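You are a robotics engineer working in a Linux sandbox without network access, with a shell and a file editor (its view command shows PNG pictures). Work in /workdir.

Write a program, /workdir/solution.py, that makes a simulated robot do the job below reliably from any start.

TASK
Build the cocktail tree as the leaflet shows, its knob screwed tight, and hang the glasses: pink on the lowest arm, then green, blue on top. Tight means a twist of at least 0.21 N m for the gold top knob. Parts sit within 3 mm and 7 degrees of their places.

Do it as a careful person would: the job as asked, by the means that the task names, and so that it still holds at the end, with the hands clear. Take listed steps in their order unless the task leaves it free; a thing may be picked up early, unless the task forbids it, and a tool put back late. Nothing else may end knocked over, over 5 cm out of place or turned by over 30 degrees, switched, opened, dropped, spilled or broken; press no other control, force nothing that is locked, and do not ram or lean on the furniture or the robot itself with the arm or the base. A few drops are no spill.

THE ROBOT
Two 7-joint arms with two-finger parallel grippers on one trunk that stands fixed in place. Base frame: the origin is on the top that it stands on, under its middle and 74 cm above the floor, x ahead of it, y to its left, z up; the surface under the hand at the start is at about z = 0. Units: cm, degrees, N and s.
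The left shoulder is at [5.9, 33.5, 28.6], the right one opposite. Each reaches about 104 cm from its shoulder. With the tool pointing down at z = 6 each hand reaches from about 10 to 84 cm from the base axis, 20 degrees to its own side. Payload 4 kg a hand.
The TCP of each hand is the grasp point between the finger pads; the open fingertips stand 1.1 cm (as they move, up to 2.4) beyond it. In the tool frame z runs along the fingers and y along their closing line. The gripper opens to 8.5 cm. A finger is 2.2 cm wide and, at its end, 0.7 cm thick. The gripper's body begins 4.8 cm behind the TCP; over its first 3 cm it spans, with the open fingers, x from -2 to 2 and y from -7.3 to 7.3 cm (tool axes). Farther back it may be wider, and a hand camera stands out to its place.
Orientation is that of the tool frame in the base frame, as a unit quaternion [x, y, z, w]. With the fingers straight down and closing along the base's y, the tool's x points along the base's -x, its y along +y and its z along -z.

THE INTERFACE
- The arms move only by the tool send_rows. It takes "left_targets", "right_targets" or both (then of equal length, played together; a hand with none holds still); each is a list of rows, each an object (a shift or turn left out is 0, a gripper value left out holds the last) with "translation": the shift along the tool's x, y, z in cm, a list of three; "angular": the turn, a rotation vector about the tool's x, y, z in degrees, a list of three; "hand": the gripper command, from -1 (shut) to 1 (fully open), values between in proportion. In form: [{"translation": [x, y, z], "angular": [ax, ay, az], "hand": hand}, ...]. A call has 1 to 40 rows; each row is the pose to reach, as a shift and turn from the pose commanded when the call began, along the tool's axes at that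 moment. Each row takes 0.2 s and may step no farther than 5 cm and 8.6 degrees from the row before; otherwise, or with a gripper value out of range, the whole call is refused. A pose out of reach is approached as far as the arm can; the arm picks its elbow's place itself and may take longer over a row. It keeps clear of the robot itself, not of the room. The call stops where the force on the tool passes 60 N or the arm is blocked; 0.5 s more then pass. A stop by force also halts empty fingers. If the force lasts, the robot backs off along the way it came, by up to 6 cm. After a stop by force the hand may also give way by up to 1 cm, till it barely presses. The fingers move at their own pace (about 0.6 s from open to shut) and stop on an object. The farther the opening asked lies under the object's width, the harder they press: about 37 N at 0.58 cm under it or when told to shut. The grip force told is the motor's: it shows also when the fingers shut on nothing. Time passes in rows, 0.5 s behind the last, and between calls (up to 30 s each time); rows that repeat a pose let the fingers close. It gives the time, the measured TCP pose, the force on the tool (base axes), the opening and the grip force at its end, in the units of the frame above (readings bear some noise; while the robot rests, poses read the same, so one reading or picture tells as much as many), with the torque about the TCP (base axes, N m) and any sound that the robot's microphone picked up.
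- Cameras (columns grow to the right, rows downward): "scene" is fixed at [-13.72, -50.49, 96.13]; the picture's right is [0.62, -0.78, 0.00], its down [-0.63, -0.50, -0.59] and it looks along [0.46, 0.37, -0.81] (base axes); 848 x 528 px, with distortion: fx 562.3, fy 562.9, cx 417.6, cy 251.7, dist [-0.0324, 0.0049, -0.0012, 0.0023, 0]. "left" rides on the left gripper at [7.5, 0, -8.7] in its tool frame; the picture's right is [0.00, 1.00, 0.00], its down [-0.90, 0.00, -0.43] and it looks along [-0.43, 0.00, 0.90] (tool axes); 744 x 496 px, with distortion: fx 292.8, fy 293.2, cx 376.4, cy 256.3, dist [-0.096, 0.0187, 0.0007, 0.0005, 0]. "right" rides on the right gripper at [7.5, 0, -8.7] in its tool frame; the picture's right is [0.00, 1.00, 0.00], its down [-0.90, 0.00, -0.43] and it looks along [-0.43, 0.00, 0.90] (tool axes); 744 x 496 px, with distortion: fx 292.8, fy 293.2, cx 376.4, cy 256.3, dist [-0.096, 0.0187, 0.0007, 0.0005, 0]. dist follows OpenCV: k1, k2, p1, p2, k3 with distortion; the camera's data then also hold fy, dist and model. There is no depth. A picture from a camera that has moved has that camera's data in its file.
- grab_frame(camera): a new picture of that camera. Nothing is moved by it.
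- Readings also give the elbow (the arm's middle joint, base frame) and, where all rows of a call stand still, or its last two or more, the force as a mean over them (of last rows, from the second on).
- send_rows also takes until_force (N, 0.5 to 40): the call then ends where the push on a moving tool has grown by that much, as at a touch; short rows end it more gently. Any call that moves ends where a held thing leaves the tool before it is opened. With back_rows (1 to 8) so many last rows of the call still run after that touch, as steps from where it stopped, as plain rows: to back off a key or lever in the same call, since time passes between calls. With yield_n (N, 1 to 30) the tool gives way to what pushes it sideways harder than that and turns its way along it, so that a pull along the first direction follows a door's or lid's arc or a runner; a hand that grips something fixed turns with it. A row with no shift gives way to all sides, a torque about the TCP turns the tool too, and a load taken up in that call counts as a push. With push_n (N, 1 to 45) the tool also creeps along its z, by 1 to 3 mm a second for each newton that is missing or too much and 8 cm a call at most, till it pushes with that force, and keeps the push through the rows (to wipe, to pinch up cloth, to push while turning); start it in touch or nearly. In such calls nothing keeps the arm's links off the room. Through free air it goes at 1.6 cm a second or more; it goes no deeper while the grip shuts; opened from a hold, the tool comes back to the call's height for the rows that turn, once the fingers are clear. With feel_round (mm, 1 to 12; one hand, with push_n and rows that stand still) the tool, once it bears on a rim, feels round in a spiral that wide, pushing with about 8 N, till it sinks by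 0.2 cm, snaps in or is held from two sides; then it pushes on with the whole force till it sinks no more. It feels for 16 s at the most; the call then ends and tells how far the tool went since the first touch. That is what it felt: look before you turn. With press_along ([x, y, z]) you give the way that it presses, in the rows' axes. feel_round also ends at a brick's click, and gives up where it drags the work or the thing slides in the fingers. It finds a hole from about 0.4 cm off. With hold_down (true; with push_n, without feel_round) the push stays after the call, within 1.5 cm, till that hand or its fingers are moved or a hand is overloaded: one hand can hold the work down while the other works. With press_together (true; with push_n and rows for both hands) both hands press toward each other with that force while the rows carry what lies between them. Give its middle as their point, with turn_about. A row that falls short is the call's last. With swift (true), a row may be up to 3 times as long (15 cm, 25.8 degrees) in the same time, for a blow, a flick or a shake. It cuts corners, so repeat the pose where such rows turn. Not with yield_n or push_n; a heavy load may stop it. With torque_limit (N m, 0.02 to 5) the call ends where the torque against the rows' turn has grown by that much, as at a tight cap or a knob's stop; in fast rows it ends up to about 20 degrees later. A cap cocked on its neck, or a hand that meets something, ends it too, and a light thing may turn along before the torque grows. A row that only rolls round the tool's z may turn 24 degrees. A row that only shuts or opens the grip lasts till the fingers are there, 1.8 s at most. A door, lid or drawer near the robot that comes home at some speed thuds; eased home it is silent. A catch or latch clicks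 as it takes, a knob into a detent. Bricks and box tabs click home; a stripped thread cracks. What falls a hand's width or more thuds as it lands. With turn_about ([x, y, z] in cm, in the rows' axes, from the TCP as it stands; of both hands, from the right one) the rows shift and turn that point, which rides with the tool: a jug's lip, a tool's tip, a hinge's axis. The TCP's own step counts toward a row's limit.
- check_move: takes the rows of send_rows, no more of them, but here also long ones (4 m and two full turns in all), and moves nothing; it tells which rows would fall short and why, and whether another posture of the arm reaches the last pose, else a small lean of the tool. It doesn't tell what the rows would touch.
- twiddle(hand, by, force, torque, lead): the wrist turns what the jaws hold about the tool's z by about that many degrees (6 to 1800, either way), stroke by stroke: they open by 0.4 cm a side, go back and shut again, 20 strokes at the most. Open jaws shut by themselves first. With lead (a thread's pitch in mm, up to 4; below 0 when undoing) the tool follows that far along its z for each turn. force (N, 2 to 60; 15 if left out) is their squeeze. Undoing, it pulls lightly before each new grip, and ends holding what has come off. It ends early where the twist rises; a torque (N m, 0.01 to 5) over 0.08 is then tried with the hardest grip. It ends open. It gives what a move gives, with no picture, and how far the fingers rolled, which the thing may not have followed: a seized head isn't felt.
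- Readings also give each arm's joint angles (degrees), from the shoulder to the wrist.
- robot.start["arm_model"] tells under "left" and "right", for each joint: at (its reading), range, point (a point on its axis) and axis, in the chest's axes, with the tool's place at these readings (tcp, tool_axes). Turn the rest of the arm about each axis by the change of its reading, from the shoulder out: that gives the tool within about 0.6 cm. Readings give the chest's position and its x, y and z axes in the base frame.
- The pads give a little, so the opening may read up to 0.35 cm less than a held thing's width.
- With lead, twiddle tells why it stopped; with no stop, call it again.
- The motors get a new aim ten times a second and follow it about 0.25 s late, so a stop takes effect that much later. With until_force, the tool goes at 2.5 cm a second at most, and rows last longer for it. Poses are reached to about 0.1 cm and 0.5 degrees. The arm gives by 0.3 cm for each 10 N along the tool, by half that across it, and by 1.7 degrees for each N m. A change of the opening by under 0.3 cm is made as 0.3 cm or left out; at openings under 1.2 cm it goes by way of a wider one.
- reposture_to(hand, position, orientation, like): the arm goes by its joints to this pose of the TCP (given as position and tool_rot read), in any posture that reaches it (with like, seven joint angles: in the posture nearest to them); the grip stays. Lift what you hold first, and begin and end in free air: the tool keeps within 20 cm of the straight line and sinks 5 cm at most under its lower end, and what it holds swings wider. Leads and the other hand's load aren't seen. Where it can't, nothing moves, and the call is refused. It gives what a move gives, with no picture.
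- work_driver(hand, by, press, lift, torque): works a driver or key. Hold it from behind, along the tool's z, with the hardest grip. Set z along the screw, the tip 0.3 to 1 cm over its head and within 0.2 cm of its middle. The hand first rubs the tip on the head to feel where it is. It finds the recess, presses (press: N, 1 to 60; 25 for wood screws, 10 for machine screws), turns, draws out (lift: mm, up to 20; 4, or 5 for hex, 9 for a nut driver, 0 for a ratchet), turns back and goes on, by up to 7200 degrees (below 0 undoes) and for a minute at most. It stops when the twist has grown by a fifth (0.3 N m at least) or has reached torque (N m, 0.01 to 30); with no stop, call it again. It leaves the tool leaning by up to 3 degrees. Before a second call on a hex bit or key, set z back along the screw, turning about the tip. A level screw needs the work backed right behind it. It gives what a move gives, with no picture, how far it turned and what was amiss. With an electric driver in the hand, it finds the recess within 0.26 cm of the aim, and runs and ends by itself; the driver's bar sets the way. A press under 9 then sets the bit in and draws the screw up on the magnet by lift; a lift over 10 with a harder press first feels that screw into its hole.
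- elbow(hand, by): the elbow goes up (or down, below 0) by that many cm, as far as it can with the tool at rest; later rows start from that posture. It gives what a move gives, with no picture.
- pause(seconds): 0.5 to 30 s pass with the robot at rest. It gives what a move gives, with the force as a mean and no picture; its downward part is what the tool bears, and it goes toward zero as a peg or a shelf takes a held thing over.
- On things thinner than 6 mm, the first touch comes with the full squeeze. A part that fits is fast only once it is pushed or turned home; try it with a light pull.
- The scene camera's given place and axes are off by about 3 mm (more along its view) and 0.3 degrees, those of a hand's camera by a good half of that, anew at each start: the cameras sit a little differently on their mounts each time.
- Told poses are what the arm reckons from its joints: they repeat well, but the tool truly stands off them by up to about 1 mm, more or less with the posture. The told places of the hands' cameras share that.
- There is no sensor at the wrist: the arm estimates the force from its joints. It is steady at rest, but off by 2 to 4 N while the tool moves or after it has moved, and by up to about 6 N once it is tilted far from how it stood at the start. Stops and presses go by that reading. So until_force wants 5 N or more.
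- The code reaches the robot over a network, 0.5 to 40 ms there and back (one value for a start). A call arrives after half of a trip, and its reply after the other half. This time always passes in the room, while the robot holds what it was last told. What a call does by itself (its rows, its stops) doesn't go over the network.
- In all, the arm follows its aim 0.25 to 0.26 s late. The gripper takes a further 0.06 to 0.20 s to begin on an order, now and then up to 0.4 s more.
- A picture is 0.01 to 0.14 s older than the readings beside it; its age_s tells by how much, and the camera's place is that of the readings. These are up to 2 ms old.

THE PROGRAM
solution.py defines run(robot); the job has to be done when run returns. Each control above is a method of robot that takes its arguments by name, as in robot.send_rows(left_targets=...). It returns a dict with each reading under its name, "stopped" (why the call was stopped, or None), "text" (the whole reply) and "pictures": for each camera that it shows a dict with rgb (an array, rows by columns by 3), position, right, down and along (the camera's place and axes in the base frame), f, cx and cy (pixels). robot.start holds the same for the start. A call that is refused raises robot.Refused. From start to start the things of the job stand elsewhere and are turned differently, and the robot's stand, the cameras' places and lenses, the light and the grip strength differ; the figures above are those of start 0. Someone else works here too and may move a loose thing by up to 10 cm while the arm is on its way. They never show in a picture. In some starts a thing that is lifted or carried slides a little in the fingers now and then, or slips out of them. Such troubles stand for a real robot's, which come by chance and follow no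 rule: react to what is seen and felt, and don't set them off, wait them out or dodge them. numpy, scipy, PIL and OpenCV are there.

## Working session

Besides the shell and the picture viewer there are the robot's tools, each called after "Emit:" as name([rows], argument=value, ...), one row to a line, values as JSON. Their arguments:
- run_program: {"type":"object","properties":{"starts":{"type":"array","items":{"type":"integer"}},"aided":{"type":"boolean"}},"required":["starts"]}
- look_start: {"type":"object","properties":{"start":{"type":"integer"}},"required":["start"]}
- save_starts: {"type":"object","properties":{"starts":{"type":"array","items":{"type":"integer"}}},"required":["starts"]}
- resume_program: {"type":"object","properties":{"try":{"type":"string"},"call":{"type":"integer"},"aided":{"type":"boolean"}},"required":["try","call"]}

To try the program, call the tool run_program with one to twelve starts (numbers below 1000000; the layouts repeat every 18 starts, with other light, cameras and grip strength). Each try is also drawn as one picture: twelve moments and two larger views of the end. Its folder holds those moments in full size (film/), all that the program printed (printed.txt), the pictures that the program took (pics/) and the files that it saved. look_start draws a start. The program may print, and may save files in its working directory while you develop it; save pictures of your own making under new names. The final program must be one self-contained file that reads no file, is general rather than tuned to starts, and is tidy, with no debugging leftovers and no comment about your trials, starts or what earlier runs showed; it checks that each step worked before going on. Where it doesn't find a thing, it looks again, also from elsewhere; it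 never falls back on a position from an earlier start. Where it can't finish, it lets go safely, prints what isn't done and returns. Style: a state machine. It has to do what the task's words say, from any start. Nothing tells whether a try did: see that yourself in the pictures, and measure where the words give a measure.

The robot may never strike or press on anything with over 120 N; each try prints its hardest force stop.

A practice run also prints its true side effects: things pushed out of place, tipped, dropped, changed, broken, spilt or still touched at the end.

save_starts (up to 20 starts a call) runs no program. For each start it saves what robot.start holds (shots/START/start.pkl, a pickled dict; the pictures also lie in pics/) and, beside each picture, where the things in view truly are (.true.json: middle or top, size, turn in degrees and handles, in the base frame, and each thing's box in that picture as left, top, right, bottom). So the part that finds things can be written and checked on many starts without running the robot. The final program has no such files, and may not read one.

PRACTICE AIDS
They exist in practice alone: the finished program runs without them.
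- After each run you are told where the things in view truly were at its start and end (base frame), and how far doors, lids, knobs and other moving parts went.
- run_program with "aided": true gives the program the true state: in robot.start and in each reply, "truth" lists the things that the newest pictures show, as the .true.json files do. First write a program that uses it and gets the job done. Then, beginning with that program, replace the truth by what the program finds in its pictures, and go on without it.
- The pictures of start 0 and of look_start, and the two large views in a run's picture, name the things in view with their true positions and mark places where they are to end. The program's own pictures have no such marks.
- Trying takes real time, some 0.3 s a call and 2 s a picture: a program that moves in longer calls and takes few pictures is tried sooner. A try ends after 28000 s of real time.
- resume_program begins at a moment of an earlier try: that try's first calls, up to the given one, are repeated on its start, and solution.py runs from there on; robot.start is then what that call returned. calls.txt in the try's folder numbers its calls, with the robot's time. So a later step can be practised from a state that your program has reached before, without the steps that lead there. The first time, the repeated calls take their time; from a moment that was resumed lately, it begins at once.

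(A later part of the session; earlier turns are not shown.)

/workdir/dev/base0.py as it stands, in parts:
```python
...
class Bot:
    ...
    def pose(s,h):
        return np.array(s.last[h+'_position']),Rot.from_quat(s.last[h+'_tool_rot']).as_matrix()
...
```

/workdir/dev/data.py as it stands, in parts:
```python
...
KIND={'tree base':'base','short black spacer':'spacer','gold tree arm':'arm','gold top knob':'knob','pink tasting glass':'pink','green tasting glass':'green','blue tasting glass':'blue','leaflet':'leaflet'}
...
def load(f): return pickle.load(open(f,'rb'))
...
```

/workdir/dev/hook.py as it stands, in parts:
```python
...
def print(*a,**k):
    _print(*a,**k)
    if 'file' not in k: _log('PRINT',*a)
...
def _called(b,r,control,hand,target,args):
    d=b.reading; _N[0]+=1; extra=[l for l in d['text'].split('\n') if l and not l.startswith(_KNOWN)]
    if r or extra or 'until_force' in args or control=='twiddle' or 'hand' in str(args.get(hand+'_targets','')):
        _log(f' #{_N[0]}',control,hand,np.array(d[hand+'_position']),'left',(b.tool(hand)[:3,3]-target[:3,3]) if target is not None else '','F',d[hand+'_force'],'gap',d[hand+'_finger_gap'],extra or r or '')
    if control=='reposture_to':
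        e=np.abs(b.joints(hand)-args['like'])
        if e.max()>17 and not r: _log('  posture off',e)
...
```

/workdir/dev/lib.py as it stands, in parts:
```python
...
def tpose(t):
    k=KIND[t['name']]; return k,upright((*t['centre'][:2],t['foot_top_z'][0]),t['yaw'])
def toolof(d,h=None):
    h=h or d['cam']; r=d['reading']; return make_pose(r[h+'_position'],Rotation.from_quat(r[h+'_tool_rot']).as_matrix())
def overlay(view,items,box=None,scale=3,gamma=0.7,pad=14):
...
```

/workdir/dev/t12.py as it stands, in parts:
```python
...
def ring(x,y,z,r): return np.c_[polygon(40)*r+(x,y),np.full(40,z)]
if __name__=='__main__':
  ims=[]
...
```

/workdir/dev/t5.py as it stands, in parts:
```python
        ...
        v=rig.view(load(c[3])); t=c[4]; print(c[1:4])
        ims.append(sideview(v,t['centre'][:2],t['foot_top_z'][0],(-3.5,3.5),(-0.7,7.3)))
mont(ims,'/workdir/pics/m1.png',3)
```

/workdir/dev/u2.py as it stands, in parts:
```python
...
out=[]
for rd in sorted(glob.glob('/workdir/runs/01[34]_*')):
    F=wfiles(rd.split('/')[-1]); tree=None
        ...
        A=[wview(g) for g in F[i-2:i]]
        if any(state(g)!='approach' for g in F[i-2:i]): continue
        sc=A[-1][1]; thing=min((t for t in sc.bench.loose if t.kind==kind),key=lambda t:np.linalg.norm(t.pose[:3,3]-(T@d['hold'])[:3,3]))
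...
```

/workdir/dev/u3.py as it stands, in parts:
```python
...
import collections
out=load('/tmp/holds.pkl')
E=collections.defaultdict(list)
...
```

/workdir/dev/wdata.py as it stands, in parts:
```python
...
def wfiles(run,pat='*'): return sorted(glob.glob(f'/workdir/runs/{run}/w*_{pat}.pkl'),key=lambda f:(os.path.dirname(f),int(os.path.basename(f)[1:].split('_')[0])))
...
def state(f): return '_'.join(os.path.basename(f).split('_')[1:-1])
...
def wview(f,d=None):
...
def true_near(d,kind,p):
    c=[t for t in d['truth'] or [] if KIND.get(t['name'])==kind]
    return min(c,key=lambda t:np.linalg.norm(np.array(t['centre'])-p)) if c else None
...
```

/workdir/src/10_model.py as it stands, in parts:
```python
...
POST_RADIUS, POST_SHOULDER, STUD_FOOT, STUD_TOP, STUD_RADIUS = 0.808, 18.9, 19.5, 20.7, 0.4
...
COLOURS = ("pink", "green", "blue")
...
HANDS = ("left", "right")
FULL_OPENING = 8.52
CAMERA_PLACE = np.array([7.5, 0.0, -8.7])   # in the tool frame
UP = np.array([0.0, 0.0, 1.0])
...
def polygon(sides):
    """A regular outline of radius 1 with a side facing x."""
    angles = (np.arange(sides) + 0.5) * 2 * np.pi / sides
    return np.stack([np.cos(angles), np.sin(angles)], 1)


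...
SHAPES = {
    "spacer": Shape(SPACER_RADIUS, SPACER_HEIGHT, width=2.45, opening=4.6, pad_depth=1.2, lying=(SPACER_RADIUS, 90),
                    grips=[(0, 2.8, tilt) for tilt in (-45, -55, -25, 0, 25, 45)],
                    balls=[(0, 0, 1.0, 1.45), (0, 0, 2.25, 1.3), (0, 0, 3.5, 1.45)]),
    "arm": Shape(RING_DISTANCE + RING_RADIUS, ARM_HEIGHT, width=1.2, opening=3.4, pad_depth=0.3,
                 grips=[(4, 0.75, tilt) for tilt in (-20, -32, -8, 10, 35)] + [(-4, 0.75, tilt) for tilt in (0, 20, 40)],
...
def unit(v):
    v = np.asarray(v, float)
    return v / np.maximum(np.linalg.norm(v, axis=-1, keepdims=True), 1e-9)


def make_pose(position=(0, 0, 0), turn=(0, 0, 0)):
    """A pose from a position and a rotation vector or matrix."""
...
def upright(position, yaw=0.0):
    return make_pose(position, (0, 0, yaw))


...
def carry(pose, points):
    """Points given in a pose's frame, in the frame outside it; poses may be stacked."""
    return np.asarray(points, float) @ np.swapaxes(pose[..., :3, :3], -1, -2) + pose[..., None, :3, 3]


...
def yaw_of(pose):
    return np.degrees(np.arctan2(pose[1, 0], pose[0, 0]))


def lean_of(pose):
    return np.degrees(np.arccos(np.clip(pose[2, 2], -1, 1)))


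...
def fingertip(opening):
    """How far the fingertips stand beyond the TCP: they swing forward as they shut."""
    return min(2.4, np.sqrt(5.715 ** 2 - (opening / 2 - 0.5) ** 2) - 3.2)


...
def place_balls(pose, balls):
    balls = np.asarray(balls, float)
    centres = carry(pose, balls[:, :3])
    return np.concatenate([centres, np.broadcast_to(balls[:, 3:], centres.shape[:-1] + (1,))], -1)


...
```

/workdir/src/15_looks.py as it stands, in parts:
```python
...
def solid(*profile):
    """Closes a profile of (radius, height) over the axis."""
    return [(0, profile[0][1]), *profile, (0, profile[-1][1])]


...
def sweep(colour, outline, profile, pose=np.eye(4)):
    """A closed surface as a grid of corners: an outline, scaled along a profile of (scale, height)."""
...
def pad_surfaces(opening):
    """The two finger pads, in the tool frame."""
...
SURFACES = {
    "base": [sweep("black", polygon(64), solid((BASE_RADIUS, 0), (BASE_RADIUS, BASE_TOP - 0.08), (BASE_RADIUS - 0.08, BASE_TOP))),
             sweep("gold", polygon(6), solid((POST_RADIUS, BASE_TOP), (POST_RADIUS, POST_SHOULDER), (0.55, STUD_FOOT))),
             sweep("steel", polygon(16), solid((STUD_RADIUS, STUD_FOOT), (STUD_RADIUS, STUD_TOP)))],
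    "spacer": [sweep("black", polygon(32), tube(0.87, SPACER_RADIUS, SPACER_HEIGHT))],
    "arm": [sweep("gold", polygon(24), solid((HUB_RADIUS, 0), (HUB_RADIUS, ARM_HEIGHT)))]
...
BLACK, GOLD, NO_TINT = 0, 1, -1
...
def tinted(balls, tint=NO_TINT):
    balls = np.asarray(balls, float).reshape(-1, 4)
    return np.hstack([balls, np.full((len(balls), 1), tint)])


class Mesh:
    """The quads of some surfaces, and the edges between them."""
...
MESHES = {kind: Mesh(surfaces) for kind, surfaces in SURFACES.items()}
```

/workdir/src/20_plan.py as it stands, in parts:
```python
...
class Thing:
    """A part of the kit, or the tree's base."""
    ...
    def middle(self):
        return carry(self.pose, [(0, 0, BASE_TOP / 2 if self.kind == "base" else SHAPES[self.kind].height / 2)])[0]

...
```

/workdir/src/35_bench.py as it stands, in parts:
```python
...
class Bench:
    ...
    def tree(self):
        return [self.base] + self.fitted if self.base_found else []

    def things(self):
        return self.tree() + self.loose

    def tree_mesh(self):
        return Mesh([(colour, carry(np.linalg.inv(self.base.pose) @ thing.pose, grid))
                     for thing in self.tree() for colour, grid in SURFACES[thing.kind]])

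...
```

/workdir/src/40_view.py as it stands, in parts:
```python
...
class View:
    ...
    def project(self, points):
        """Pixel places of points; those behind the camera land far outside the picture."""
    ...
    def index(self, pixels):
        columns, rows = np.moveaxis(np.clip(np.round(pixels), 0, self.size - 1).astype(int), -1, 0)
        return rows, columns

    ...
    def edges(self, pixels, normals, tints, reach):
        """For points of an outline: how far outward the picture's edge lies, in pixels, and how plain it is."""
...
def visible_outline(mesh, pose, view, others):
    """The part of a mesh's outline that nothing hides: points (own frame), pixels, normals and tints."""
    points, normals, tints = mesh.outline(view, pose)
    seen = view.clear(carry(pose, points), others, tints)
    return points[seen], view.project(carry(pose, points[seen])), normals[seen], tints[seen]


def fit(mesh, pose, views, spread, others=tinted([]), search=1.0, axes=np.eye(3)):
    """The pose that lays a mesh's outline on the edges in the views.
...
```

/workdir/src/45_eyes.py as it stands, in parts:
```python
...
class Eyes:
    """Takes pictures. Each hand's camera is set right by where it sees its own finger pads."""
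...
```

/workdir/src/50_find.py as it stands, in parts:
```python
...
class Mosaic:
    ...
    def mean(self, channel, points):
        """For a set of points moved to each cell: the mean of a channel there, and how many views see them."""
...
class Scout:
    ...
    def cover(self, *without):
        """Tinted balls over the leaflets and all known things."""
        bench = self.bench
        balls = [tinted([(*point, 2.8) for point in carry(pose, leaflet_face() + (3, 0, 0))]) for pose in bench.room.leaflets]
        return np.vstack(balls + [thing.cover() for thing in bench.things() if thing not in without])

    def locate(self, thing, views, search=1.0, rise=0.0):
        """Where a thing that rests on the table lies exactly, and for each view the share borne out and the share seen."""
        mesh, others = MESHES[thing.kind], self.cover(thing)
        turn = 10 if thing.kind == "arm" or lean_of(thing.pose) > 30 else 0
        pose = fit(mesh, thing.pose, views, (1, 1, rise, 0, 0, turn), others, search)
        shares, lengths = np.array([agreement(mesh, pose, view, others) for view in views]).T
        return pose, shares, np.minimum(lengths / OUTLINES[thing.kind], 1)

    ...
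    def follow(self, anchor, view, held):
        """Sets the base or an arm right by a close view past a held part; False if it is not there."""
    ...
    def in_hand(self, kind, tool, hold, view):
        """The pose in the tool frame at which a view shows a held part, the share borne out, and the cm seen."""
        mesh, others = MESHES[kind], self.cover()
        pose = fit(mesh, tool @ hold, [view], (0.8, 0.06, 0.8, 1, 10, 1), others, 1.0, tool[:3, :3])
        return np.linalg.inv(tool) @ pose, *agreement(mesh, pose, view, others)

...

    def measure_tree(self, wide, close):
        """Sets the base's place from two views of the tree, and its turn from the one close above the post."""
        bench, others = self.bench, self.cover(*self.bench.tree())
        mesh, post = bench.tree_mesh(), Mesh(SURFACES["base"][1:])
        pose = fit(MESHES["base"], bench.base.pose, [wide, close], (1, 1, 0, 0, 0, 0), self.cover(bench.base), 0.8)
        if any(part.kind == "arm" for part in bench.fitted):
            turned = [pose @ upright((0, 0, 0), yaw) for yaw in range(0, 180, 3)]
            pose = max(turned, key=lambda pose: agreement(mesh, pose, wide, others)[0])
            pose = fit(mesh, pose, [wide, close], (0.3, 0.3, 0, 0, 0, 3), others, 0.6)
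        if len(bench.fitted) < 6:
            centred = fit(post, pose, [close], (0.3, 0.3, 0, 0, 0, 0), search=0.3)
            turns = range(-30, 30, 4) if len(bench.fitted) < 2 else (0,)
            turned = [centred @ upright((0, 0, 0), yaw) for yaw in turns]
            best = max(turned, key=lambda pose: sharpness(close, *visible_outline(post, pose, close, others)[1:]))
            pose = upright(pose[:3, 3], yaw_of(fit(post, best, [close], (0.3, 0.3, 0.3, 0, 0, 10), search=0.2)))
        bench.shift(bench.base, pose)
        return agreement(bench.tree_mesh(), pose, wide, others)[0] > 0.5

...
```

```bash
cd /workdir/dev && cat > u4.py <<'EOF'
from wdata import *
# truth-based 6-dof mount per start and hand
res={}
for rd in sorted(glob.glob('/workdir/runs/014_*'))+['/workdir/runs/013_start0','/workdir/runs/013_start2']:
  for hand in HANDS:
    F=[f for f in wfiles(rd.split('/')[-1],hand) if state(f) in('approach','survey','measure_tree','search')][:34]
    if len(F)<8: continue
    obs=[]
    for f in F:
        v,sc,d=wview(f); T=toolof(d); v.origin=np.array(d['pic']['position'])
        for t in d['truth']:
            if KIND.get(t['name']) in SHAPES and t['tilt']==0 and t['foot_top_z'][0]<0.2:
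                k,P=tpose(t); P[2,3]=0
                near=[x for x in sc.bench.things() if np.linalg.norm(x.pose[:3,3]-P[:3,3])<1.5]
                if sc.bench.room is None or np.linalg.norm(P[:3,3]-v.origin)>45: continue
                pts,px,n,ti=visible_outline(MESHES[k],P,v,sc.cover(*near))
                if len(pts)>40: obs.append((v,T,carry(P,pts),n,ti))
    m=np.r_[d['mount'][hand],0,0,0]
    def proj(v,T,W,m):
        C=T@make_pose(CAMERA_PLACE); D=C@make_pose(m[:3],m[3:])@np.linalg.inv(C)
        return v.project(carry(np.linalg.inv(D),W))
    for it in range(4):
        A=[];b=[];w=[]
        for v,T,W,n,ti in obs:
            px=proj(v,T,W,m); off,pl=v.edges(px,n,ti,5 if it==0 else 3)
            J=np.stack([((proj(v,T,W,m+e)-px)*n).sum(1)/0.01 for e in 0.01*np.eye(6)],1)
            A.append(J);b.append(off);w.append(np.clip(2.5*pl-0.25,0,1)*min(1,60/len(W)))
        A,b,w=map(np.concatenate,(A,b,w)); s=np.zeros(6)
        for k in range(4):
            ww=w/(1+((b-A@s)/1.5)**2)**2; s=np.linalg.solve((A.T*ww)@A+np.eye(6)*20,(A.T*ww)@b-20*m)
        m=m+s
    ray=unit(-CAMERA_PLACE); per=np.cross((0,1,0),ray); p=d['mount'][hand]
    eq=m[:3]+np.cross(np.radians(m[3:]),-CAMERA_PLACE)
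    print(rd[-7:],hand,len(obs),'true',m,'| at pads (ray,y,perp)',np.array([eq@ray,eq[1],eq@per]),'pad fit',np.array([p@ray,p[1],p@per]))
    res[rd,hand]=m
pickle.dump(res,open('/tmp/mounts.pkl','wb'))
EOF
time python3 u4.py
```

```text
_start1 left 110 true [ 0.05  0.16 -0.22 -0.38 -0.35 -0.13] | at pads (ray,y,perp) [-0.2   0.23 -0.18] pad fit [-0.1   0.09 -0.2 ]
_start1 right 12 true [ 0.17 -0.07 -0.04 -0.    0.08  0.14] | at pads (ray,y,perp) [-0.14 -0.09  0.12] pad fit [-0.03 -0.06  0.01]
start10 left 58 true [-0.16 -0.01  0.16  0.01  0.02 -0.07] | at pads (ray,y,perp) [ 0.23  0.   -0.01] pad fit [ 0.32 -0.01 -0.09]
start10 right 41 true [ 0.04  0.05  0.06 -0.07 -0.06 -0.28] | at pads (ray,y,perp) [0.02 0.09 0.06] pad fit [ 0.16  0.11 -0.04]
start11 left 27 true [-0.1  -0.15 -0.14 -0.26  0.02  0.14] | at pads (ray,y,perp) [-0.04 -0.13 -0.17] pad fit [-0.04 -0.18 -0.25]
start11 right 70 true [ 0.06 -0.11  0.28  0.15 -0.17  0.24] | at pads (ray,y,perp) [ 0.17 -0.16  0.19] pad fit [ 0.25 -0.22  0.05]
_start3 left 41 true [-0.04 -0.11 -0.07 -0.02 -0.34 -0.02] | at pads (ray,y,perp) [-0.03 -0.1  -0.14] pad fit [ 0.02 -0.03 -0.19]
_start3 right 66 true [-0.02  0.15  0.05  0.    0.11  0.09] | at pads (ray,y,perp) [0.04 0.14 0.04] pad fit [ 0.08  0.17 -0.  ]
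_start4 left 27 true [-0.02 -0.19 -0.12 -0.06 -0.26  0.06] | at pads (ray,y,perp) [-0.07 -0.18 -0.14] pad fit [-0.13 -0.22 -0.14]
_start5 left 74 true [-0.22 -0.07  0.2   0.09  0.01 -0.14] | at pads (ray,y,perp) [ 0.3  -0.06 -0.03] pad fit [ 0.38 -0.1  -0.  ]
_start5 right 21 true [ 0.11  0.06 -0.02 -0.08 -0.16 -0.16] | at pads (ray,y,perp) [-0.09  0.09  0.03] pad fit [-0.    0.05 -0.03]
_start6 left 26 true [-0.28 -0.12 -0.01 -0.08  0.06  0.25] | at pads (ray,y,perp) [ 0.17 -0.14 -0.2 ] pad fit [ 0.13 -0.04 -0.08]
_start6 right 86 true [-0.04  0.2  -0.04  0.18 -0.01  0.31] | at pads (ray,y,perp) [-0.    0.14 -0.06] pad fit [0.05 0.26 0.04]
_start7 left 44 true [-0.03  0.14 -0.   -0.03 -0.07 -0.2 ] | at pads (ray,y,perp) [ 0.02  0.17 -0.04] pad fit [ 0.08  0.22 -0.05]
_start7 right 84 true [-0.1  -0.1   0.55 -0.02 -0.27 -0.08] | at pads (ray,y,perp) [ 0.48 -0.08  0.23] pad fit [ 0.53 -0.03  0.16]
_start8 right 41 true [-0.03 -0.05 -0.01 -0.02 -0.28  0.02] | at pads (ray,y,perp) [ 0.01 -0.04 -0.08] pad fit [ 0.06 -0.09 -0.09]
_start9 left 11 true [-0.15 -0.08 -0.29 -0.06  0.21  0.26] | at pads (ray,y,perp) [-0.12 -0.1  -0.26] pad fit [-0.11 -0.06 -0.17]
_start9 right 91 true [-0.28 -0.16  0.16  0.12 -0.1   0.02] | at pads (ray,y,perp) [ 0.31 -0.18 -0.13] pad fit [ 0.34 -0.09 -0.18]
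_start0 left 12 true [ 0.3  -0.09 -0.5  -0.14  0.04 -0.05] | at pads (ray,y,perp) [-0.57 -0.07 -0.09] pad fit [-0.47  0.04  0.01]
_start0 right 68 true [-0.   -0.02 -0.29 -0.05 -0.1  -0.05] | at pads (ray,y,perp) [-0.22 -0.   -0.21] pad fit [-0.22  0.07 -0.18]
_start2 left 49 true [ 0.17  0.09 -0.29  0.16 -0.1  -0.07] | at pads (ray,y,perp) [-0.33  0.08 -0.08] pad fit [-0.33  0.04 -0.05]
_start2 right 52 true [-0.11 -0.15  0.11 -0.25 -0.22 -0.18] | at pads (ray,y,perp) [ 0.15 -0.09 -0.05] pad fit [ 0.17 -0.19 -0.04]
real	0m20.547s
user	0m19.623s
sys	0m0.826s
```

```bash
cd /workdir/dev && cat > u5.py <<'EOF'
from wdata import *
import collections
out=load('/tmp/holds.pkl'); mounts=load('/tmp/mounts.pkl')
E=collections.defaultdict(list); rng=np.random.default_rng(0)
POST=Mesh(SURFACES['base'][1:])
TOP=Mesh([sweep("gold", polygon(6), solid((POST_RADIUS, 13), (POST_RADIUS, POST_SHOULDER), (0.55, STUD_FOOT))),SURFACES['base'][2]])
for r in out:
    k=r['kind']; al=[f for f in r['files'] if state(f)=='align']
    if len(al)<2 or r['tag'] in('013/0#261','014/5#80','014/8#173'): continue
    f=al[1]; v,sc,d=wview(f); T=toolof(d); b=sc.bench
    held=Thing(k,T@r['hold']); t=true_near(d,k,held.middle()); tb=true_near(d,'base',held.middle())
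    if t is None or tb is None: continue
    lat=T[:3,1]; dep=np.cross(lat,UP); ax=np.array([dep,lat]).T
    eh=(held.middle()-np.array(t['centre']))@ax
    kk=(k if k not in COLOURS else 'glass')+('45' if lean_of(T)<140 else '')
    E[kk,'0 hold'].append(eh)
    P,sh,ln=sc.in_hand(k,T,r['hold'],v); es=(Thing(k,T@P).middle()-np.array(t['centre']))@ax; E[kk,'0 sight'].append(es)
    if k in COLOURS:
        arm=min((x for x in b.fitted if x.kind=='arm'),key=lambda x:abs(x.pose[2,3]-(6.9+5.7*COLOURS.index(k))))
        ta=true_near(d,'arm',arm.middle()); TP=tpose(ta)[1]
        ring=min(carry(TP,[(8.5,0,0),(-8.5,0,0)]),key=lambda p:np.linalg.norm(p-held.middle()))
        def ringof(P): return min(carry(P,[(8.5,0,0),(-8.5,0,0)]),key=lambda p:np.linalg.norm(p-held.middle()))
        E[kk,'prior'].append(eh-(ringof(arm.pose)-ring)@ax)
        sc.follow(arm,v,held); E[kk,'follow'].append(eh-(ringof(arm.pose)-ring)@ax); continue
    tc=np.array(tb['centre'])*(1,1,0); P0=upright(tc+np.r_[rng.normal(0,0.1,2),0],yaw_of(b.base.pose))
    for x in b.fitted: x.pose=P0@np.linalg.inv(b.base.pose)@x.pose
    b.base.pose=P0; others=np.vstack([sc.cover(*b.tree()),held.cover()])
    E[kk,'prior'].append(eh-(P0[:3,3]-tc)@ax)
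    for name,mesh,sp,oth in (('tree',b.tree_mesh(),(0.15,0.15,0.1,0,0,2),others),('tree z0',b.tree_mesh(),(0.15,0.15,0,0,0,2),others),('post',POST,(0.15,0.15,0.0,0,0,2),np.vstack([sc.cover(b.base),held.cover()])),('top',TOP,(0.15,0.15,0.0,0,0,2),np.vstack([sc.cover(b.base),held.cover()]))):
        P=fit(mesh,P0,[v],sp,oth,0.6); eb=(P[:3,3]-tc)@ax
        E[kk,name].append(eh-eb); E[kk,name+' vs sight'].append(es-eb)
for k in sorted(E): e=np.array(E[k]); print(k,len(e),'mean',e.mean(0),'sd',e.std(0),'max',np.abs(e).max(0))
EOF
time python3 u5.py
```

```text
('arm', '0 hold') 35 mean [ 0.03 -0.  ] sd [0.11 0.05] max [0.23 0.12]
('arm', '0 sight') 35 mean [ 0.02 -0.  ] sd [0.1  0.06] max [0.21 0.14]
('arm', 'post') 35 mean [-0.13 -0.01] sd [0.37 0.1 ] max [0.83 0.21]
('arm', 'post vs sight') 35 mean [-0.14 -0.01] sd [0.35 0.09] max [0.81 0.2 ]
('arm', 'prior') 35 mean [ 0.03 -0.01] sd [0.17 0.08] max [0.43 0.19]
('arm', 'top') 35 mean [ 0.34 -0.  ] sd [0.4 0.1] max [0.99 0.24]
('arm', 'top vs sight') 35 mean [ 0.33 -0.  ] sd [0.37 0.1 ] max [0.98 0.21]
('arm', 'tree') 35 mean [0.01 0.01] sd [0.1  0.12] max [0.24 0.3 ]
('arm', 'tree vs sight') 35 mean [0.   0.01] sd [0.06 0.11] max [0.12 0.29]
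('arm', 'tree z0') 35 mean [0.02 0.  ] sd [0.1  0.12] max [0.2 0.3]
('arm', 'tree z0 vs sight') 35 mean [0.01 0.  ] sd [0.06 0.11] max [0.14 0.29]
('glass', '0 hold') 44 mean [ 0.02 -0.  ] sd [0.12 0.06] max [0.27 0.2 ]
('glass', '0 sight') 44 mean [ 0.12 -0.  ] sd [0.13 0.08] max [0.47 0.17]
('glass', 'follow') 44 mean [0.03 0.02] sd [0.14 0.1 ] max [0.37 0.27]
('glass', 'prior') 44 mean [0.02 0.02] sd [0.12 0.1 ] max [0.36 0.32]
('glass45', '0 hold') 4 mean [ 0.17 -0.01] sd [0.17 0.03] max [0.41 0.05]
('glass45', '0 sight') 4 mean [0.26 0.07] sd [0.04 0.06] max [0.3  0.15]
('glass45', 'follow') 4 mean [ 0.07 -0.05] sd [0.23 0.07] max [0.44 0.14]
('glass45', 'prior') 4 mean [ 0.05 -0.05] sd [0.2  0.07] max [0.34 0.14]
('knob', '0 hold') 17 mean [0.05 0.01] sd [0.1  0.04] max [0.24 0.09]
('knob', '0 sight') 17 mean [-0.03  0.02] sd [0.4  0.11] max [1.15 0.24]
('knob', 'post') 17 mean [ 0.05 -0.03] sd [0.14 0.1 ] max [0.28 0.22]
('knob', 'post vs sight') 17 mean [-0.03 -0.02] sd [0.41 0.11] max [1.19 0.24]
('knob', 'prior') 17 mean [ 0.05 -0.03] sd [0.14 0.1 ] max [0.28 0.22]
('knob', 'top') 17 mean [ 0.05 -0.03] sd [0.14 0.1 ] max [0.28 0.22]
('knob', 'top vs sight') 17 mean [-0.03 -0.02] sd [0.41 0.11] max [1.19 0.24]
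('knob', 'tree') 17 mean [-0.01 -0.02] sd [0.08 0.13] max [0.16 0.27]
('knob', 'tree vs sight') 17 mean [-0.09 -0.01] sd [0.36 0.06] max [1.   0.11]
('knob', 'tree z0') 17 mean [-0.02 -0.02] sd [0.08 0.13] max [0.17 0.27]
('knob', 'tree z0 vs sight') 17 mean [-0.1  -0.01] sd [0.37 0.06] max [1.   0.11]
('spacer', '0 hold') 1 mean [ 0.04 -0.02] sd [0. 0.] max [0.04 0.02]
('spacer', '0 sight') 1 mean [ 0.29 -0.04] sd [0. 0.] max [0.29 0.04]
('spacer', 'post') 1 mean [-0.03  0.02] sd [0. 0.] max [0.03 0.02]
('spacer', 'post vs sight') 1 mean [0.23 0.  ] sd [0. 0.] max [0.23 0.  ]
('spacer', 'prior') 1 mean [ 0.02 -0.02] sd [0. 0.] max [0.02 0.02]
('spacer', 'top') 1 mean [-0.04  0.02] sd [0. 0.] max [0.04 0.02]
('spacer', 'top vs sight') 1 mean [0.22 0.  ] sd [0. 0.] max [0.22 0.  ]
('spacer', 'tree') 1 mean [-0.11 -0.02] sd [0. 0.] max [0.11 0.02]
('spacer', 'tree vs sight') 1 mean [ 0.14 -0.04] sd [0. 0.] max [0.14 0.04]
('spacer', 'tree z0') 1 mean [-0.12 -0.02] sd [0. 0.] max [0.12 0.02]
('spacer', 'tree z0 vs sight') 1 mean [ 0.13 -0.04] sd [0. 0.] max [0.13 0.04]
('spacer45', '0 hold') 42 mean [0.06 0.  ] sd [0.15 0.06] max [0.41 0.16]
('spacer45', '0 sight') 42 mean [0.15 0.03] sd [0.11 0.12] max [0.36 0.27]
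('spacer45', 'post') 42 mean [ 0.06 -0.01] sd [0.18 0.09] max [0.54 0.21]
('spacer45', 'post vs sight') 42 mean [0.15 0.02] sd [0.16 0.05] max [0.5  0.21]
('spacer45', 'prior') 42 mean [0.05 0.01] sd [0.2  0.12] max [0.57 0.28]
('spacer45', 'top') 42 mean [ 0.13 -0.01] sd [0.17 0.09] max [0.62 0.18]
('spacer45', 'top vs sight') 42 mean [0.23 0.02] sd [0.16 0.05] max [0.51 0.21]
('spacer45', 'tree') 42 mean [ 0.04 -0.01] sd [0.13 0.1 ] max [0.37 0.23]
('spacer45', 'tree vs sight') 42 mean [0.14 0.02] sd [0.11 0.06] max [0.35 0.21]
('spacer45', 'tree z0') 42 mean [ 0.1 -0. ] sd [0.13 0.1 ] max [0.45 0.23]
('spacer45', 'tree z0 vs sight') 42 mean [0.19 0.02] sd [0.15 0.06] max [0.53 0.21]
real	0m13.970s
user	0m16.449s
sys	0m0.655s
```

```bash
cd /workdir/dev && cat > u6.py <<'EOF'
from wdata import *
mounts=load('/tmp/mounts.pkl'); ims=[]
for s,h in ((6,'right'),(1,'left'),(0,'right'),(7,'right')):
    rd=f'/workdir/runs/01{4 if s else 3}_start{s}'
    F=wfiles(rd.split('/')[-1],h); row=[]
    for f in F[:60]:
        v,sc,d=wview(f); T=toolof(d); g=d['reading'][h+'_finger_gap']; v.origin=np.array(d['pic']['position'])
        if d['held'] or len(row)>11: continue
        P=fit(Mesh(pad_surfaces(g)),T,[v],(0.3,0.3,0.3,0,0,0),tinted(place_balls(T,np.array(Eyes.PAD_BACKS)-np.outer(np.sign(np.array(Eyes.PAD_BACKS)[:,1]),(0,(FULL_OPENING-g)/2,0,0))+(0,0,fingertip(g)-fingertip(FULL_OPENING),0)),BLACK),search=0.6)
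        m=-(np.linalg.inv(T)@P)[:3,3]; row.append(f'{g:.1f}/{180-lean_of(T):.0f}:{m[1]:+.2f}')
        if len(row)==1:
            for c in (0,1):
                px=v.project(carry(P,[(0,(2*c-1)*4.6,0)]))[0].astype(int)
                ims.append(overlay(v,[(Mesh(pad_surfaces(g)),P)],(px[0]-35,px[1]-40,px[0]+35,px[1]+40),4.5))
    print(s,h,d['mount'][h],mounts[rd,h],*row)
cv2.imwrite('/workdir/pics/pads.png',np.vstack([np.hstack(ims[:4]),np.hstack(ims[4:])]))
EOF
time python3 u6.py
```

```text
6 right [-0.    0.26  0.06] [-0.04  0.2  -0.04  0.18 -0.01  0.31] 8.5/0:+0.19 8.5/0:+0.23 4.6/45:+0.00 4.6/45:+0.00 4.6/45:-0.00 8.5/0:+0.13 8.5/0:+0.12 4.6/45:-0.00 4.6/45:+0.00 4.6/45:+0.00 3.4/20:-0.00 3.4/20:+0.00
1 left [-0.09  0.09 -0.2 ] [ 0.05  0.16 -0.22 -0.38 -0.35 -0.13] 8.5/0:+0.10 8.5/0:+0.19 8.5/0:+0.10 8.5/0:+0.24 8.5/0:+0.18 8.5/0:+0.16 8.5/0:+0.10 4.7/45:+0.00 4.7/45:-0.00 4.7/45:+0.00 8.5/0:+0.21 8.5/0:+0.20
0 right [ 0.    0.07 -0.29] [-0.   -0.02 -0.29 -0.05 -0.1  -0.05] 8.5/0:+0.07 8.5/0:+0.08 4.6/45:-0.00 4.6/45:+0.00 4.6/45:+0.00 3.4/32:-0.00 3.4/32:-0.00 3.4/32:-0.00 4.6/45:-0.00 4.6/45:-0.00 4.6/45:-0.00 3.4/32:-0.00
7 right [-0.23 -0.03  0.5 ] [-0.1  -0.1   0.55 -0.02 -0.27 -0.08] 8.5/0:-0.04 8.5/0:-0.03 8.5/0:-0.39 8.5/0:-0.05 3.4/32:-0.00 3.4/32:+0.00 3.4/32:-0.00 4.6/45:-0.00 4.6/45:-0.00 4.6/45:-0.00 8.5/0:+0.01 8.5/0:-0.05
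real	0m7.092s
user	0m6.382s
sys	0m0.905s
```

View /workdir/pics/pads.png

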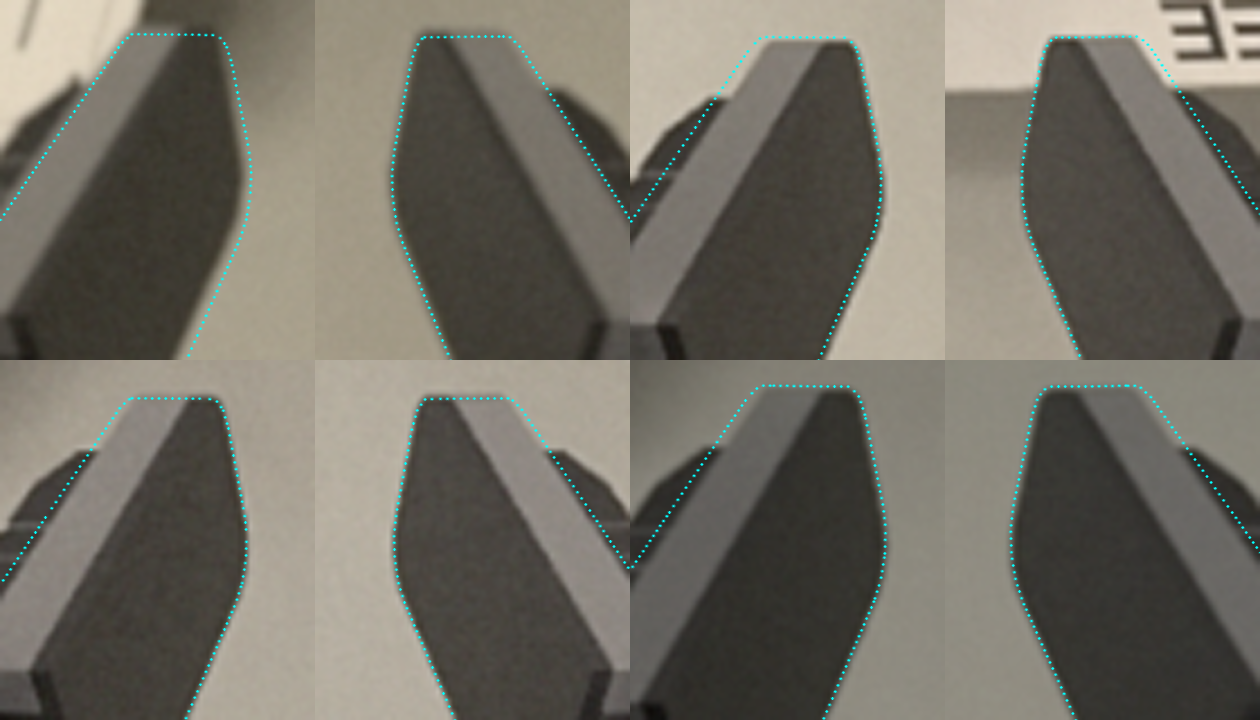

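```bash
cd /workdir/dev && cat > u7.py <<'EOF'
from wdata import *
mounts=load('/tmp/mounts.pkl'); ims=[]
def faces(opening,w=1.1,r=0.6,dz=0,dy=0,back=3.3):
    bend = np.radians(np.linspace(0, 90, 5))
    corner = np.stack([w-r + r * np.cos(bend), r * np.sin(bend) - r], 1)
    outline = np.vstack([(w, -3.7), (w, -2.1), corner, corner[::-1] * (-1, 1), (-w, -2.1), (-w, -3.7)])
    return [sweep("black", outline + (0, 1.8), solid((1, 0), (1, 0.01)), make_pose((0, y, fingertip(opening)+dz - 1.8), (90, 0, 0))) for y in (opening / 2+dy + 0.01, -opening / 2-dy)]
ray=unit(-CAMERA_PLACE); per=np.cross((0,1,0),ray); B=np.array([ray,(0,1,0),per]).T
S=[]
for (rd,h),m in mounts.items():
    eq=m[:3]+np.cross(np.radians(m[3:]),-CAMERA_PLACE); V=[]
    for f in wfiles(rd.split('/')[-1],h):
        if state(f) not in('survey','measure_tree','search','inspect') or len(V)>4: continue
        v,sc,d=wview(f); g=d['reading'][h+'_finger_gap']
        if g<8.4: continue
        v.origin=np.array(d['pic']['position']); v.blockers=tinted([]); V.append((v,toolof(d)))
    S.append((rd,h,eq,V,d['mount'][h]))
def ev(mesh,hide,show=False):
    E=[];sd=[]
    for rd,h,eq,V,old in S:
        ms=[]
        for v,T in V:
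            P=fit(mesh,T,[v],(0.3,0.3,0.3,0,0,0),tinted(place_balls(T,hide),BLACK),search=0.6); ms.append(-(np.linalg.inv(T)@P)[:3,3])
            if show and len(ims)<8 and v is V[0][0] and rd[-1] in '6107':
                for c in (0,1):
                    px=v.project(carry(P,[(0,(2*c-1)*4.6,0)]))[0].astype(int)
                    ims.append(overlay(v,[(mesh,P)],(px[0]-35,px[1]-40,px[0]+35,px[1]+60),4.5))
        ms=np.array(ms); E.append((np.median(ms,0)-eq)@B); sd.append(((ms-np.median(ms,0))@B).std(0))
    E=np.array(E); print('mean',E.mean(0),'sd',E.std(0),'within',np.mean(sd,0),np.max(sd,0))
print('old',np.std([(o-eq)@B for _,_,eq,_,o in S],0))
ev(Mesh(pad_surfaces(FULL_OPENING)),Eyes.PAD_BACKS)
hide=[(0,s*5.5,-3.6,1.7) for s in(-1,1)]
ev(Mesh(faces(FULL_OPENING)),hide,True)
cv2.imwrite('/workdir/pics/pads.png',np.vstack([np.hstack(ims[:4]),np.hstack(ims[4:8])]))
EOF
time python3 u7.py
```

```text
old [0.05 0.07 0.07]
mean [ 0.05  0.02 -0.01] sd [0.05 0.05 0.06] within [0.03 0.03 0.03] [0.06 0.06 0.07]
mean [ 0.17  0.02 -0.13] sd [0.04 0.05 0.06] within [0.02 0.03 0.03] [0.06 0.06 0.07]
real	0m5.339s
user	0m4.715s
sys	0m0.737s
```

View /workdir/pics/pads.png

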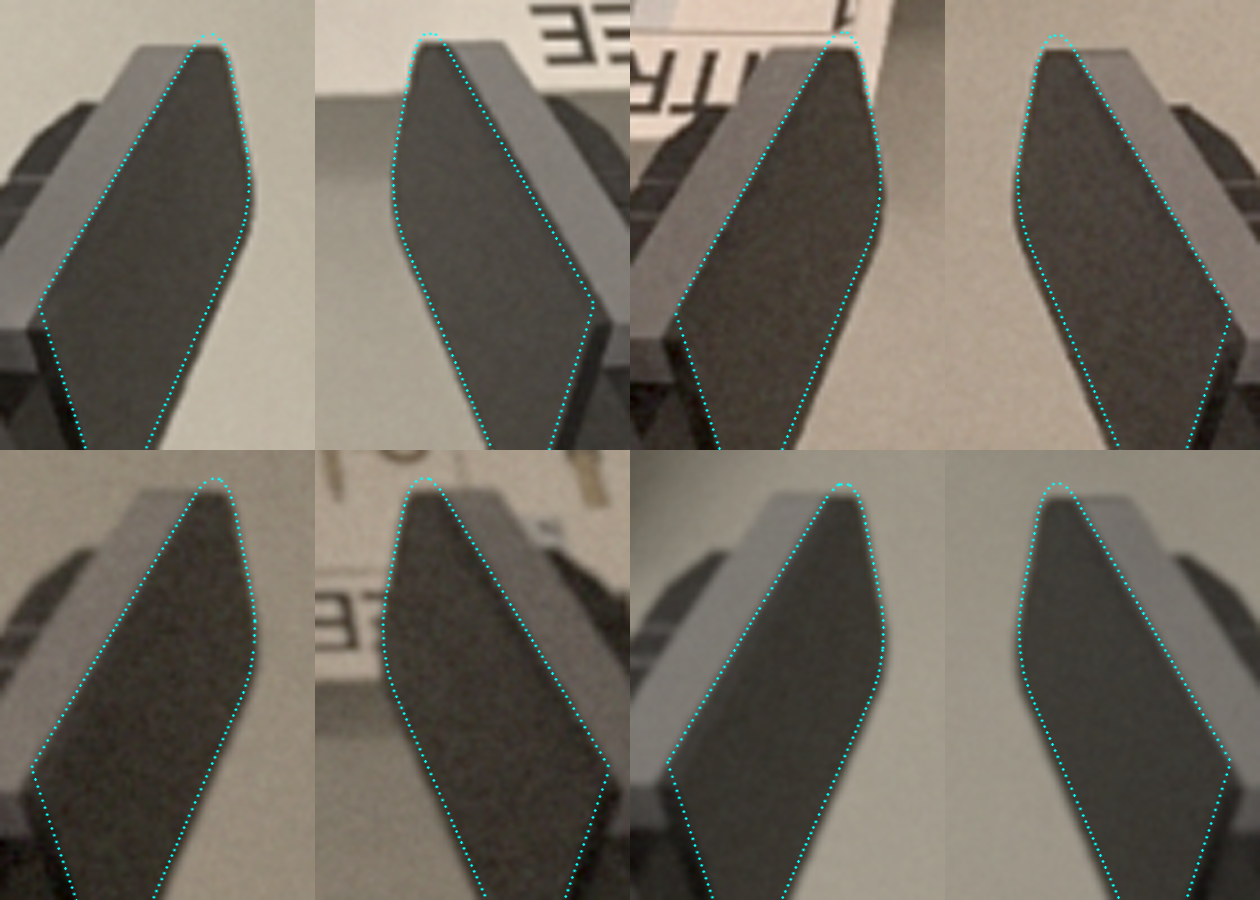

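```bash
cd /workdir/dev && cat > u8.py <<'EOF'
exec(open('u7.py').read().split("def ev(")[0])
from scipy.optimize import least_squares
def pads(w,r,dz,dy,t,L=3.75,x0=0):
    bend = np.radians(np.linspace(0, 90, 7))
    corner = np.stack([w-r + r * np.cos(bend), r * np.sin(bend) - r], 1)
    outline = np.vstack([(w, -L), (w, -2.1), corner, corner[::-1] * (-1, 1), (-w, -2.1), (-w, -L)])
    return [sweep("black", outline + (0, 1.8), solid((1, 0), (1, t)), make_pose((0, y, fingertip(FULL_OPENING)+dz - 1.8), (90, 0, 0))) for y in (FULL_OPENING / 2+dy + t, -FULL_OPENING / 2-dy)]
hide=[(0,s*5.5,-3.6,1.7) for s in(-1,1)]
def cost(p,sub=S):
    mesh=Mesh(pads(*p,0.01)); R=[];E=[];W=[]
    for rd,h,eq,V,old in sub:
        ms=[]
        for v,T in V[:3]:
            oth=tinted(place_balls(T,hide),BLACK)
            P=fit(mesh,T@make_pose(-eq),[v],(0.3,0.3,0.3,0,0,0),oth,search=0.2); ms.append(-(np.linalg.inv(T)@P)[:3,3])
            pts,px,n,ti=visible_outline(mesh,P,v,oth); off,pl=v.edges(px,n,ti,3.0); R.append(np.mean(np.minimum(np.abs(off),1.5)))
        ms=np.array(ms); E.append((np.median(ms,0)-eq)@B); W.append(((ms-ms.mean(0))@B).std(0))
    return np.mean(R),np.mean(E,0),np.std(E,0),np.mean(W,0)
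if __name__=='__main__':
  p=np.array([1.1,0.6,0,0]); 
  def f(p): r,m,s,w=cost(p,S[::2]); return r+1.0*np.hypot(m[0],m[2])
  from scipy.optimize import minimize
  r=minimize(f,p,method='Nelder-Mead',options=dict(maxfev=90,initial_simplex=np.vstack([p,p+np.diag([0.1,0.2,0.1,-0.06])])))
  print(r.x.round(3),r.fun,cost(r.x))
EOF
time python3 u8.py
```

```text
[1.21 0.71 0.11 0.06] 0.3011203992179651 (np.float64(0.28507214297541883), array([ 0.01,  0.01, -0.01]), array([0.05, 0.06, 0.07]), array([0.02, 0.02, 0.02]))
real	0m35.017s
user	0m34.214s
sys	0m0.693s
```

```bash
cd /workdir/dev && cat > u9.py <<'EOF'
exec(open('u8.py').read().split("def cost(")[0])
import collections,wdata
def mounts_by(mesh,hide,n=3):
    M={}
    for rd in sorted(glob.glob('/workdir/runs/01[34]_*')):
        for h in HANDS:
            ms=[]
            for f in wfiles(rd.split('/')[-1],h):
                if state(f) not in('survey','measure_tree','search') or len(ms)>=n: continue
                v,sc,d=wview(f); T=toolof(d)
                if d['reading'][h+'_finger_gap']<8.4: continue
                v.origin=np.array(d['pic']['position']); v.blockers=tinted([])
                ms.append(-(np.linalg.inv(T)@fit(mesh,T,[v],(0.3,0.3,0.3,0,0,0),tinted(place_balls(T,hide),BLACK),search=0.6))[:3,3])
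            M[rd,h]=np.median(ms,0)
    return M
def view2(f,M):
    d=load(f)
    if M: d['mount']={h:M[os.path.dirname(f),h] for h in HANDS}
    return wview(f,d)
def evaluate(M,follow_spread=(0.15,0.15,0.1,0,0,2)):
    out=load('/tmp/holds.pkl'); E=collections.defaultdict(list); rng=np.random.default_rng(0)
    for r in out:
        k=r['kind']; al=[f for f in r['files'] if state(f)=='align']
        if len(al)<2 or r['tag'] in('013/0#261','014/5#80','014/8#173'): continue
        F=wfiles(r['files'][0].split('/')[-2]); i=F.index(r['files'][0]); d=load(F[i]); T=toolof(d)
        A=[view2(g,M) for g in F[i-2:i]]; sc=A[-1][1]
        thing=min((t for t in sc.bench.loose if t.kind==k),key=lambda t:np.linalg.norm(t.pose[:3,3]-(T@d['hold'])[:3,3])); thing.pose[2,3]=0
        hold=np.linalg.inv(T)@sc.locate(thing,[a[0] for a in A],0.8)[0]; y0=hold[1,3]; hold[1,3]=0; hold[:3,:3]=r['hold'][:3,:3]
        f=al[1]; v,sc,d=view2(f,M); T=toolof(d); b=sc.bench
        held=Thing(k,T@hold); t=true_near(d,k,held.middle()); tb=true_near(d,'base',held.middle())
        if t is None or tb is None: continue
        lat=T[:3,1]; dep=np.cross(lat,UP); ax=np.array([dep,lat]).T
        eh=(held.middle()-np.array(t['centre']))@ax
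        kk=(k if k not in COLOURS else 'glass')+('45' if lean_of(T)<140 and k=='spacer' else '')
        P,sh,ln=sc.in_hand(k,T,hold,v); E[kk,'sight-hold'].append((Thing(k,T@P).middle()-held.middle())@ax)
        if k in COLOURS:
            arm=min((x for x in b.fitted if x.kind=='arm'),key=lambda x:abs(x.pose[2,3]-(6.9+5.7*COLOURS.index(k))))
            ta=true_near(d,'arm',arm.middle()); TP=tpose(ta)[1]
            def ringof(P): return min(carry(P,[(8.5,0,0),(-8.5,0,0)]),key=lambda p:np.linalg.norm(p-held.middle()))
            sc.follow(arm,v,held); E[kk,'follow'].append(eh-(ringof(arm.pose)-ringof(TP))@ax); continue
        tc=np.array(tb['centre'])*(1,1,0); P0=upright(tc+np.r_[rng.normal(0,0.1,2),0],yaw_of(b.base.pose))
        for x in b.fitted: x.pose=P0@np.linalg.inv(b.base.pose)@x.pose
        b.base.pose=P0; others=np.vstack([sc.cover(*b.tree()),held.cover()])
        P=fit(b.tree_mesh(),P0,[v],follow_spread,others,0.6); E[kk,'follow'].append(eh-(P[:3,3]-tc)@ax)
    for k in sorted(E):
        e=np.array(E[k])
        if len(e)>3: print(k,len(e),'mean',e.mean(0),'sd',e.std(0),'max',np.abs(e).max(0))
if __name__=='__main__':
  print('median old mesh'); evaluate(mounts_by(Mesh(pad_surfaces(FULL_OPENING)),Eyes.PAD_BACKS))
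  print('faces'); M=mounts_by(Mesh(pads(1.21,0.71,0.11,0.06,0.01)),hide); evaluate(M); pickle.dump(M,open('/tmp/M.pkl','wb'))
EOF
time python3 u9.py
```

```text
median old mesh
('arm', 'follow') 35 mean [0.01 0.01] sd [0.09 0.12] max [0.23 0.31]
('arm', 'sight-hold') 35 mean [-0.01  0.  ] sd [0.07 0.03] max [0.15 0.08]
('glass', 'follow') 48 mean [0.03 0.  ] sd [0.15 0.1 ] max [0.46 0.28]
('glass', 'sight-hold') 48 mean [0.11 0.01] sd [0.15 0.1 ] max [0.56 0.22]
('knob', 'follow') 17 mean [-0.01 -0.02] sd [0.09 0.13] max [0.15 0.26]
('knob', 'sight-hold') 17 mean [0.01 0.01] sd [0.36 0.11] max [0.91 0.28]
('spacer45', 'follow') 42 mean [ 0.04 -0.  ] sd [0.13 0.1 ] max [0.39 0.24]
('spacer45', 'sight-hold') 42 mean [0.09 0.03] sd [0.14 0.09] max [0.41 0.37]
faces
('arm', 'follow') 35 mean [0.01 0.01] sd [0.1  0.12] max [0.23 0.31]
('arm', 'sight-hold') 35 mean [-0.01  0.  ] sd [0.07 0.03] max [0.15 0.08]
('glass', 'follow') 48 mean [0.02 0.  ] sd [0.15 0.1 ] max [0.45 0.28]
('glass', 'sight-hold') 48 mean [0.11 0.01] sd [0.16 0.1 ] max [0.54 0.22]
('knob', 'follow') 17 mean [-0.   -0.02] sd [0.09 0.13] max [0.16 0.26]
('knob', 'sight-hold') 17 mean [0.01 0.01] sd [0.38 0.11] max [0.89 0.29]
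('spacer45', 'follow') 42 mean [ 0.04 -0.  ] sd [0.13 0.1 ] max [0.37 0.25]
('spacer45', 'sight-hold') 42 mean [0.09 0.03] sd [0.14 0.09] max [0.36 0.36]
real	0m50.517s
user	0m52.746s
sys	0m3.730s
```

```bash
cd /workdir/dev && cat > u10.py <<'EOF'
exec(open('u9.py').read().split("def evaluate(")[0])
M=load('/tmp/M.pkl'); out=load('/tmp/holds.pkl'); R=collections.defaultdict(list); L=[]
for r in out:
    k=r['kind']
    if k=='arm': continue
    ys=[]
    for f in r['files'][:4]:
        v,sc,d=view2(f,M); T=toolof(d)
        P,sh,ln=sc.in_hand(k,T,r['hold'],v); y=Thing(k,P).middle()[1]; ys.append(y); L.append((abs(y),k,f,r['hold'],P))
    R[r['tag'].split('#')[0],d['cam']].append(f"{k[0]}"+','.join(f'{100*y:.0f}' for y in ys))
for k in R: print(*k,' '.join(R[k][:7]))
ims=[]
for kk in ('spacer','knob'):
  for _,k,f,h,P in sorted([l for l in L if l[1]==kk],key=lambda l:-l[0])[2:20:6]:
    v,sc,d=view2(f,M); T=toolof(d); g=d['reading'][d['cam']+'_finger_gap']; print(tag(f),_)
    ims.append(overlay(v,[(MESHES[k],T@h),(Mesh(pad_surfaces(g)),T)],(376-70,200,376+70,400),3))
cv2.imwrite('/workdir/pics/a.png',np.vstack([np.hstack(ims[:3]),np.hstack(ims[3:6])]))
EOF
time python3 u10.py
```

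```text
013/0 right s7,5,0,1 s4,6,2,0 s5,5,4,6 k-1,2,7,5 p-6,5,17,15 p12,13,4,-2 g7,4,-3,-3
013/0 left b12,9,14,14 b8,7,13,8
013/1 left s-13,-9,-13,-11
013/2 right s-7,-10,-9,-6 s-8,-9,-8,-12 s1,2 p-8,-12,-4,-5
013/2 left s-5,-7,-4,-2 s-3,-6,-4,-6 k-9,-9,-14,-7 p-7,4,-5,-4 g-11,-11,-4,-8 g-2,-1,-2,-6 b-5,-5,-12,-10
014/1 left s-12,-13,-13,-10 s-14,-11,-15,-11 s-8,-8,-12,-13 s-2,-3,6,2 k-6,-9,-7,-10 p-1,-3,-14,-10 g-13,-12,-14,-11
014/1 right s-4,0,5,12 p4,4,7,4 g7,9,9,7
014/10 right s-4,-1,18,36 s15,18,17,19 k7,3,-2,-3 p15,13,5,15 g6,6,13,9 g8,7,-1,3 b2,-0,14,15
014/10 left s12,10,6,6 s-1,-10,8,4 p-2,-5,-12,-18
014/11 right s-11,-13,-7,-10 s-2,1,2,3 s4,2,1,1 k-7,-11,-11,-9 k-12,-11,-1,-2 k-10,-15,-16,-17
014/3 left s-1,-4,2,-1 s4,5
014/3 right s-7,-6,-4,-4 s16,13,12,12 k7
014/4 right s-5,-3,-6,-2
014/4 left s-4,-4,-2,-3
014/5 left s4,5,-0,1 s3,4,0,2 k-3,-3,-3,-6 p-3,2,-9,-8 g3,-3,-2,-6 g-4,-3,5,-4 b3,6,-2,2
014/5 right s-4,-0,-3,-1 p-1,-7,1,1 b-10,-5,-3,-5
014/6 right s8,11,3,5 s1,-0,3,3 s6,8,5,3 s0,1,4,2 s9,11,7,9 k6,9,7,7
014/6 left s2,8,1,-3
014/7 left s8,8,7,4 s0,-3,8,6 k7,6,9,8 p12,8,9,4 g8,8,4,8 g11,16,31,20 g10,11,15,8
014/7 right s13,10,7,11 k12,11,17,26 k7,3,18,16 k5,6,14,15 p10,7,6,1
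014/8 left s2,3,3,3 s4,2,3,5
014/8 right s1,-2,-7,-6 k-9,-11,-6,-7 k2,-1,-2,-1
014/9 right s11,6,11,14 s9,12,10,11 s16,14,10,9 s-0,12,13,11 k8,11,-1,-2 k2,-1,-15,2 p1,4,11,12
014/9 left g6,11,4,6 g3,2,2,0
014/10#191 0.17947274943771693
014/1#86 0.14570529242136931
014/1#44 0.13267578320790785
014/11#355 0.17442347943843725
014/7#432 0.14918500716136632
014/8#203 0.11342719795338467
real	0m22.824s
user	0m19.914s
sys	0m2.922s
```

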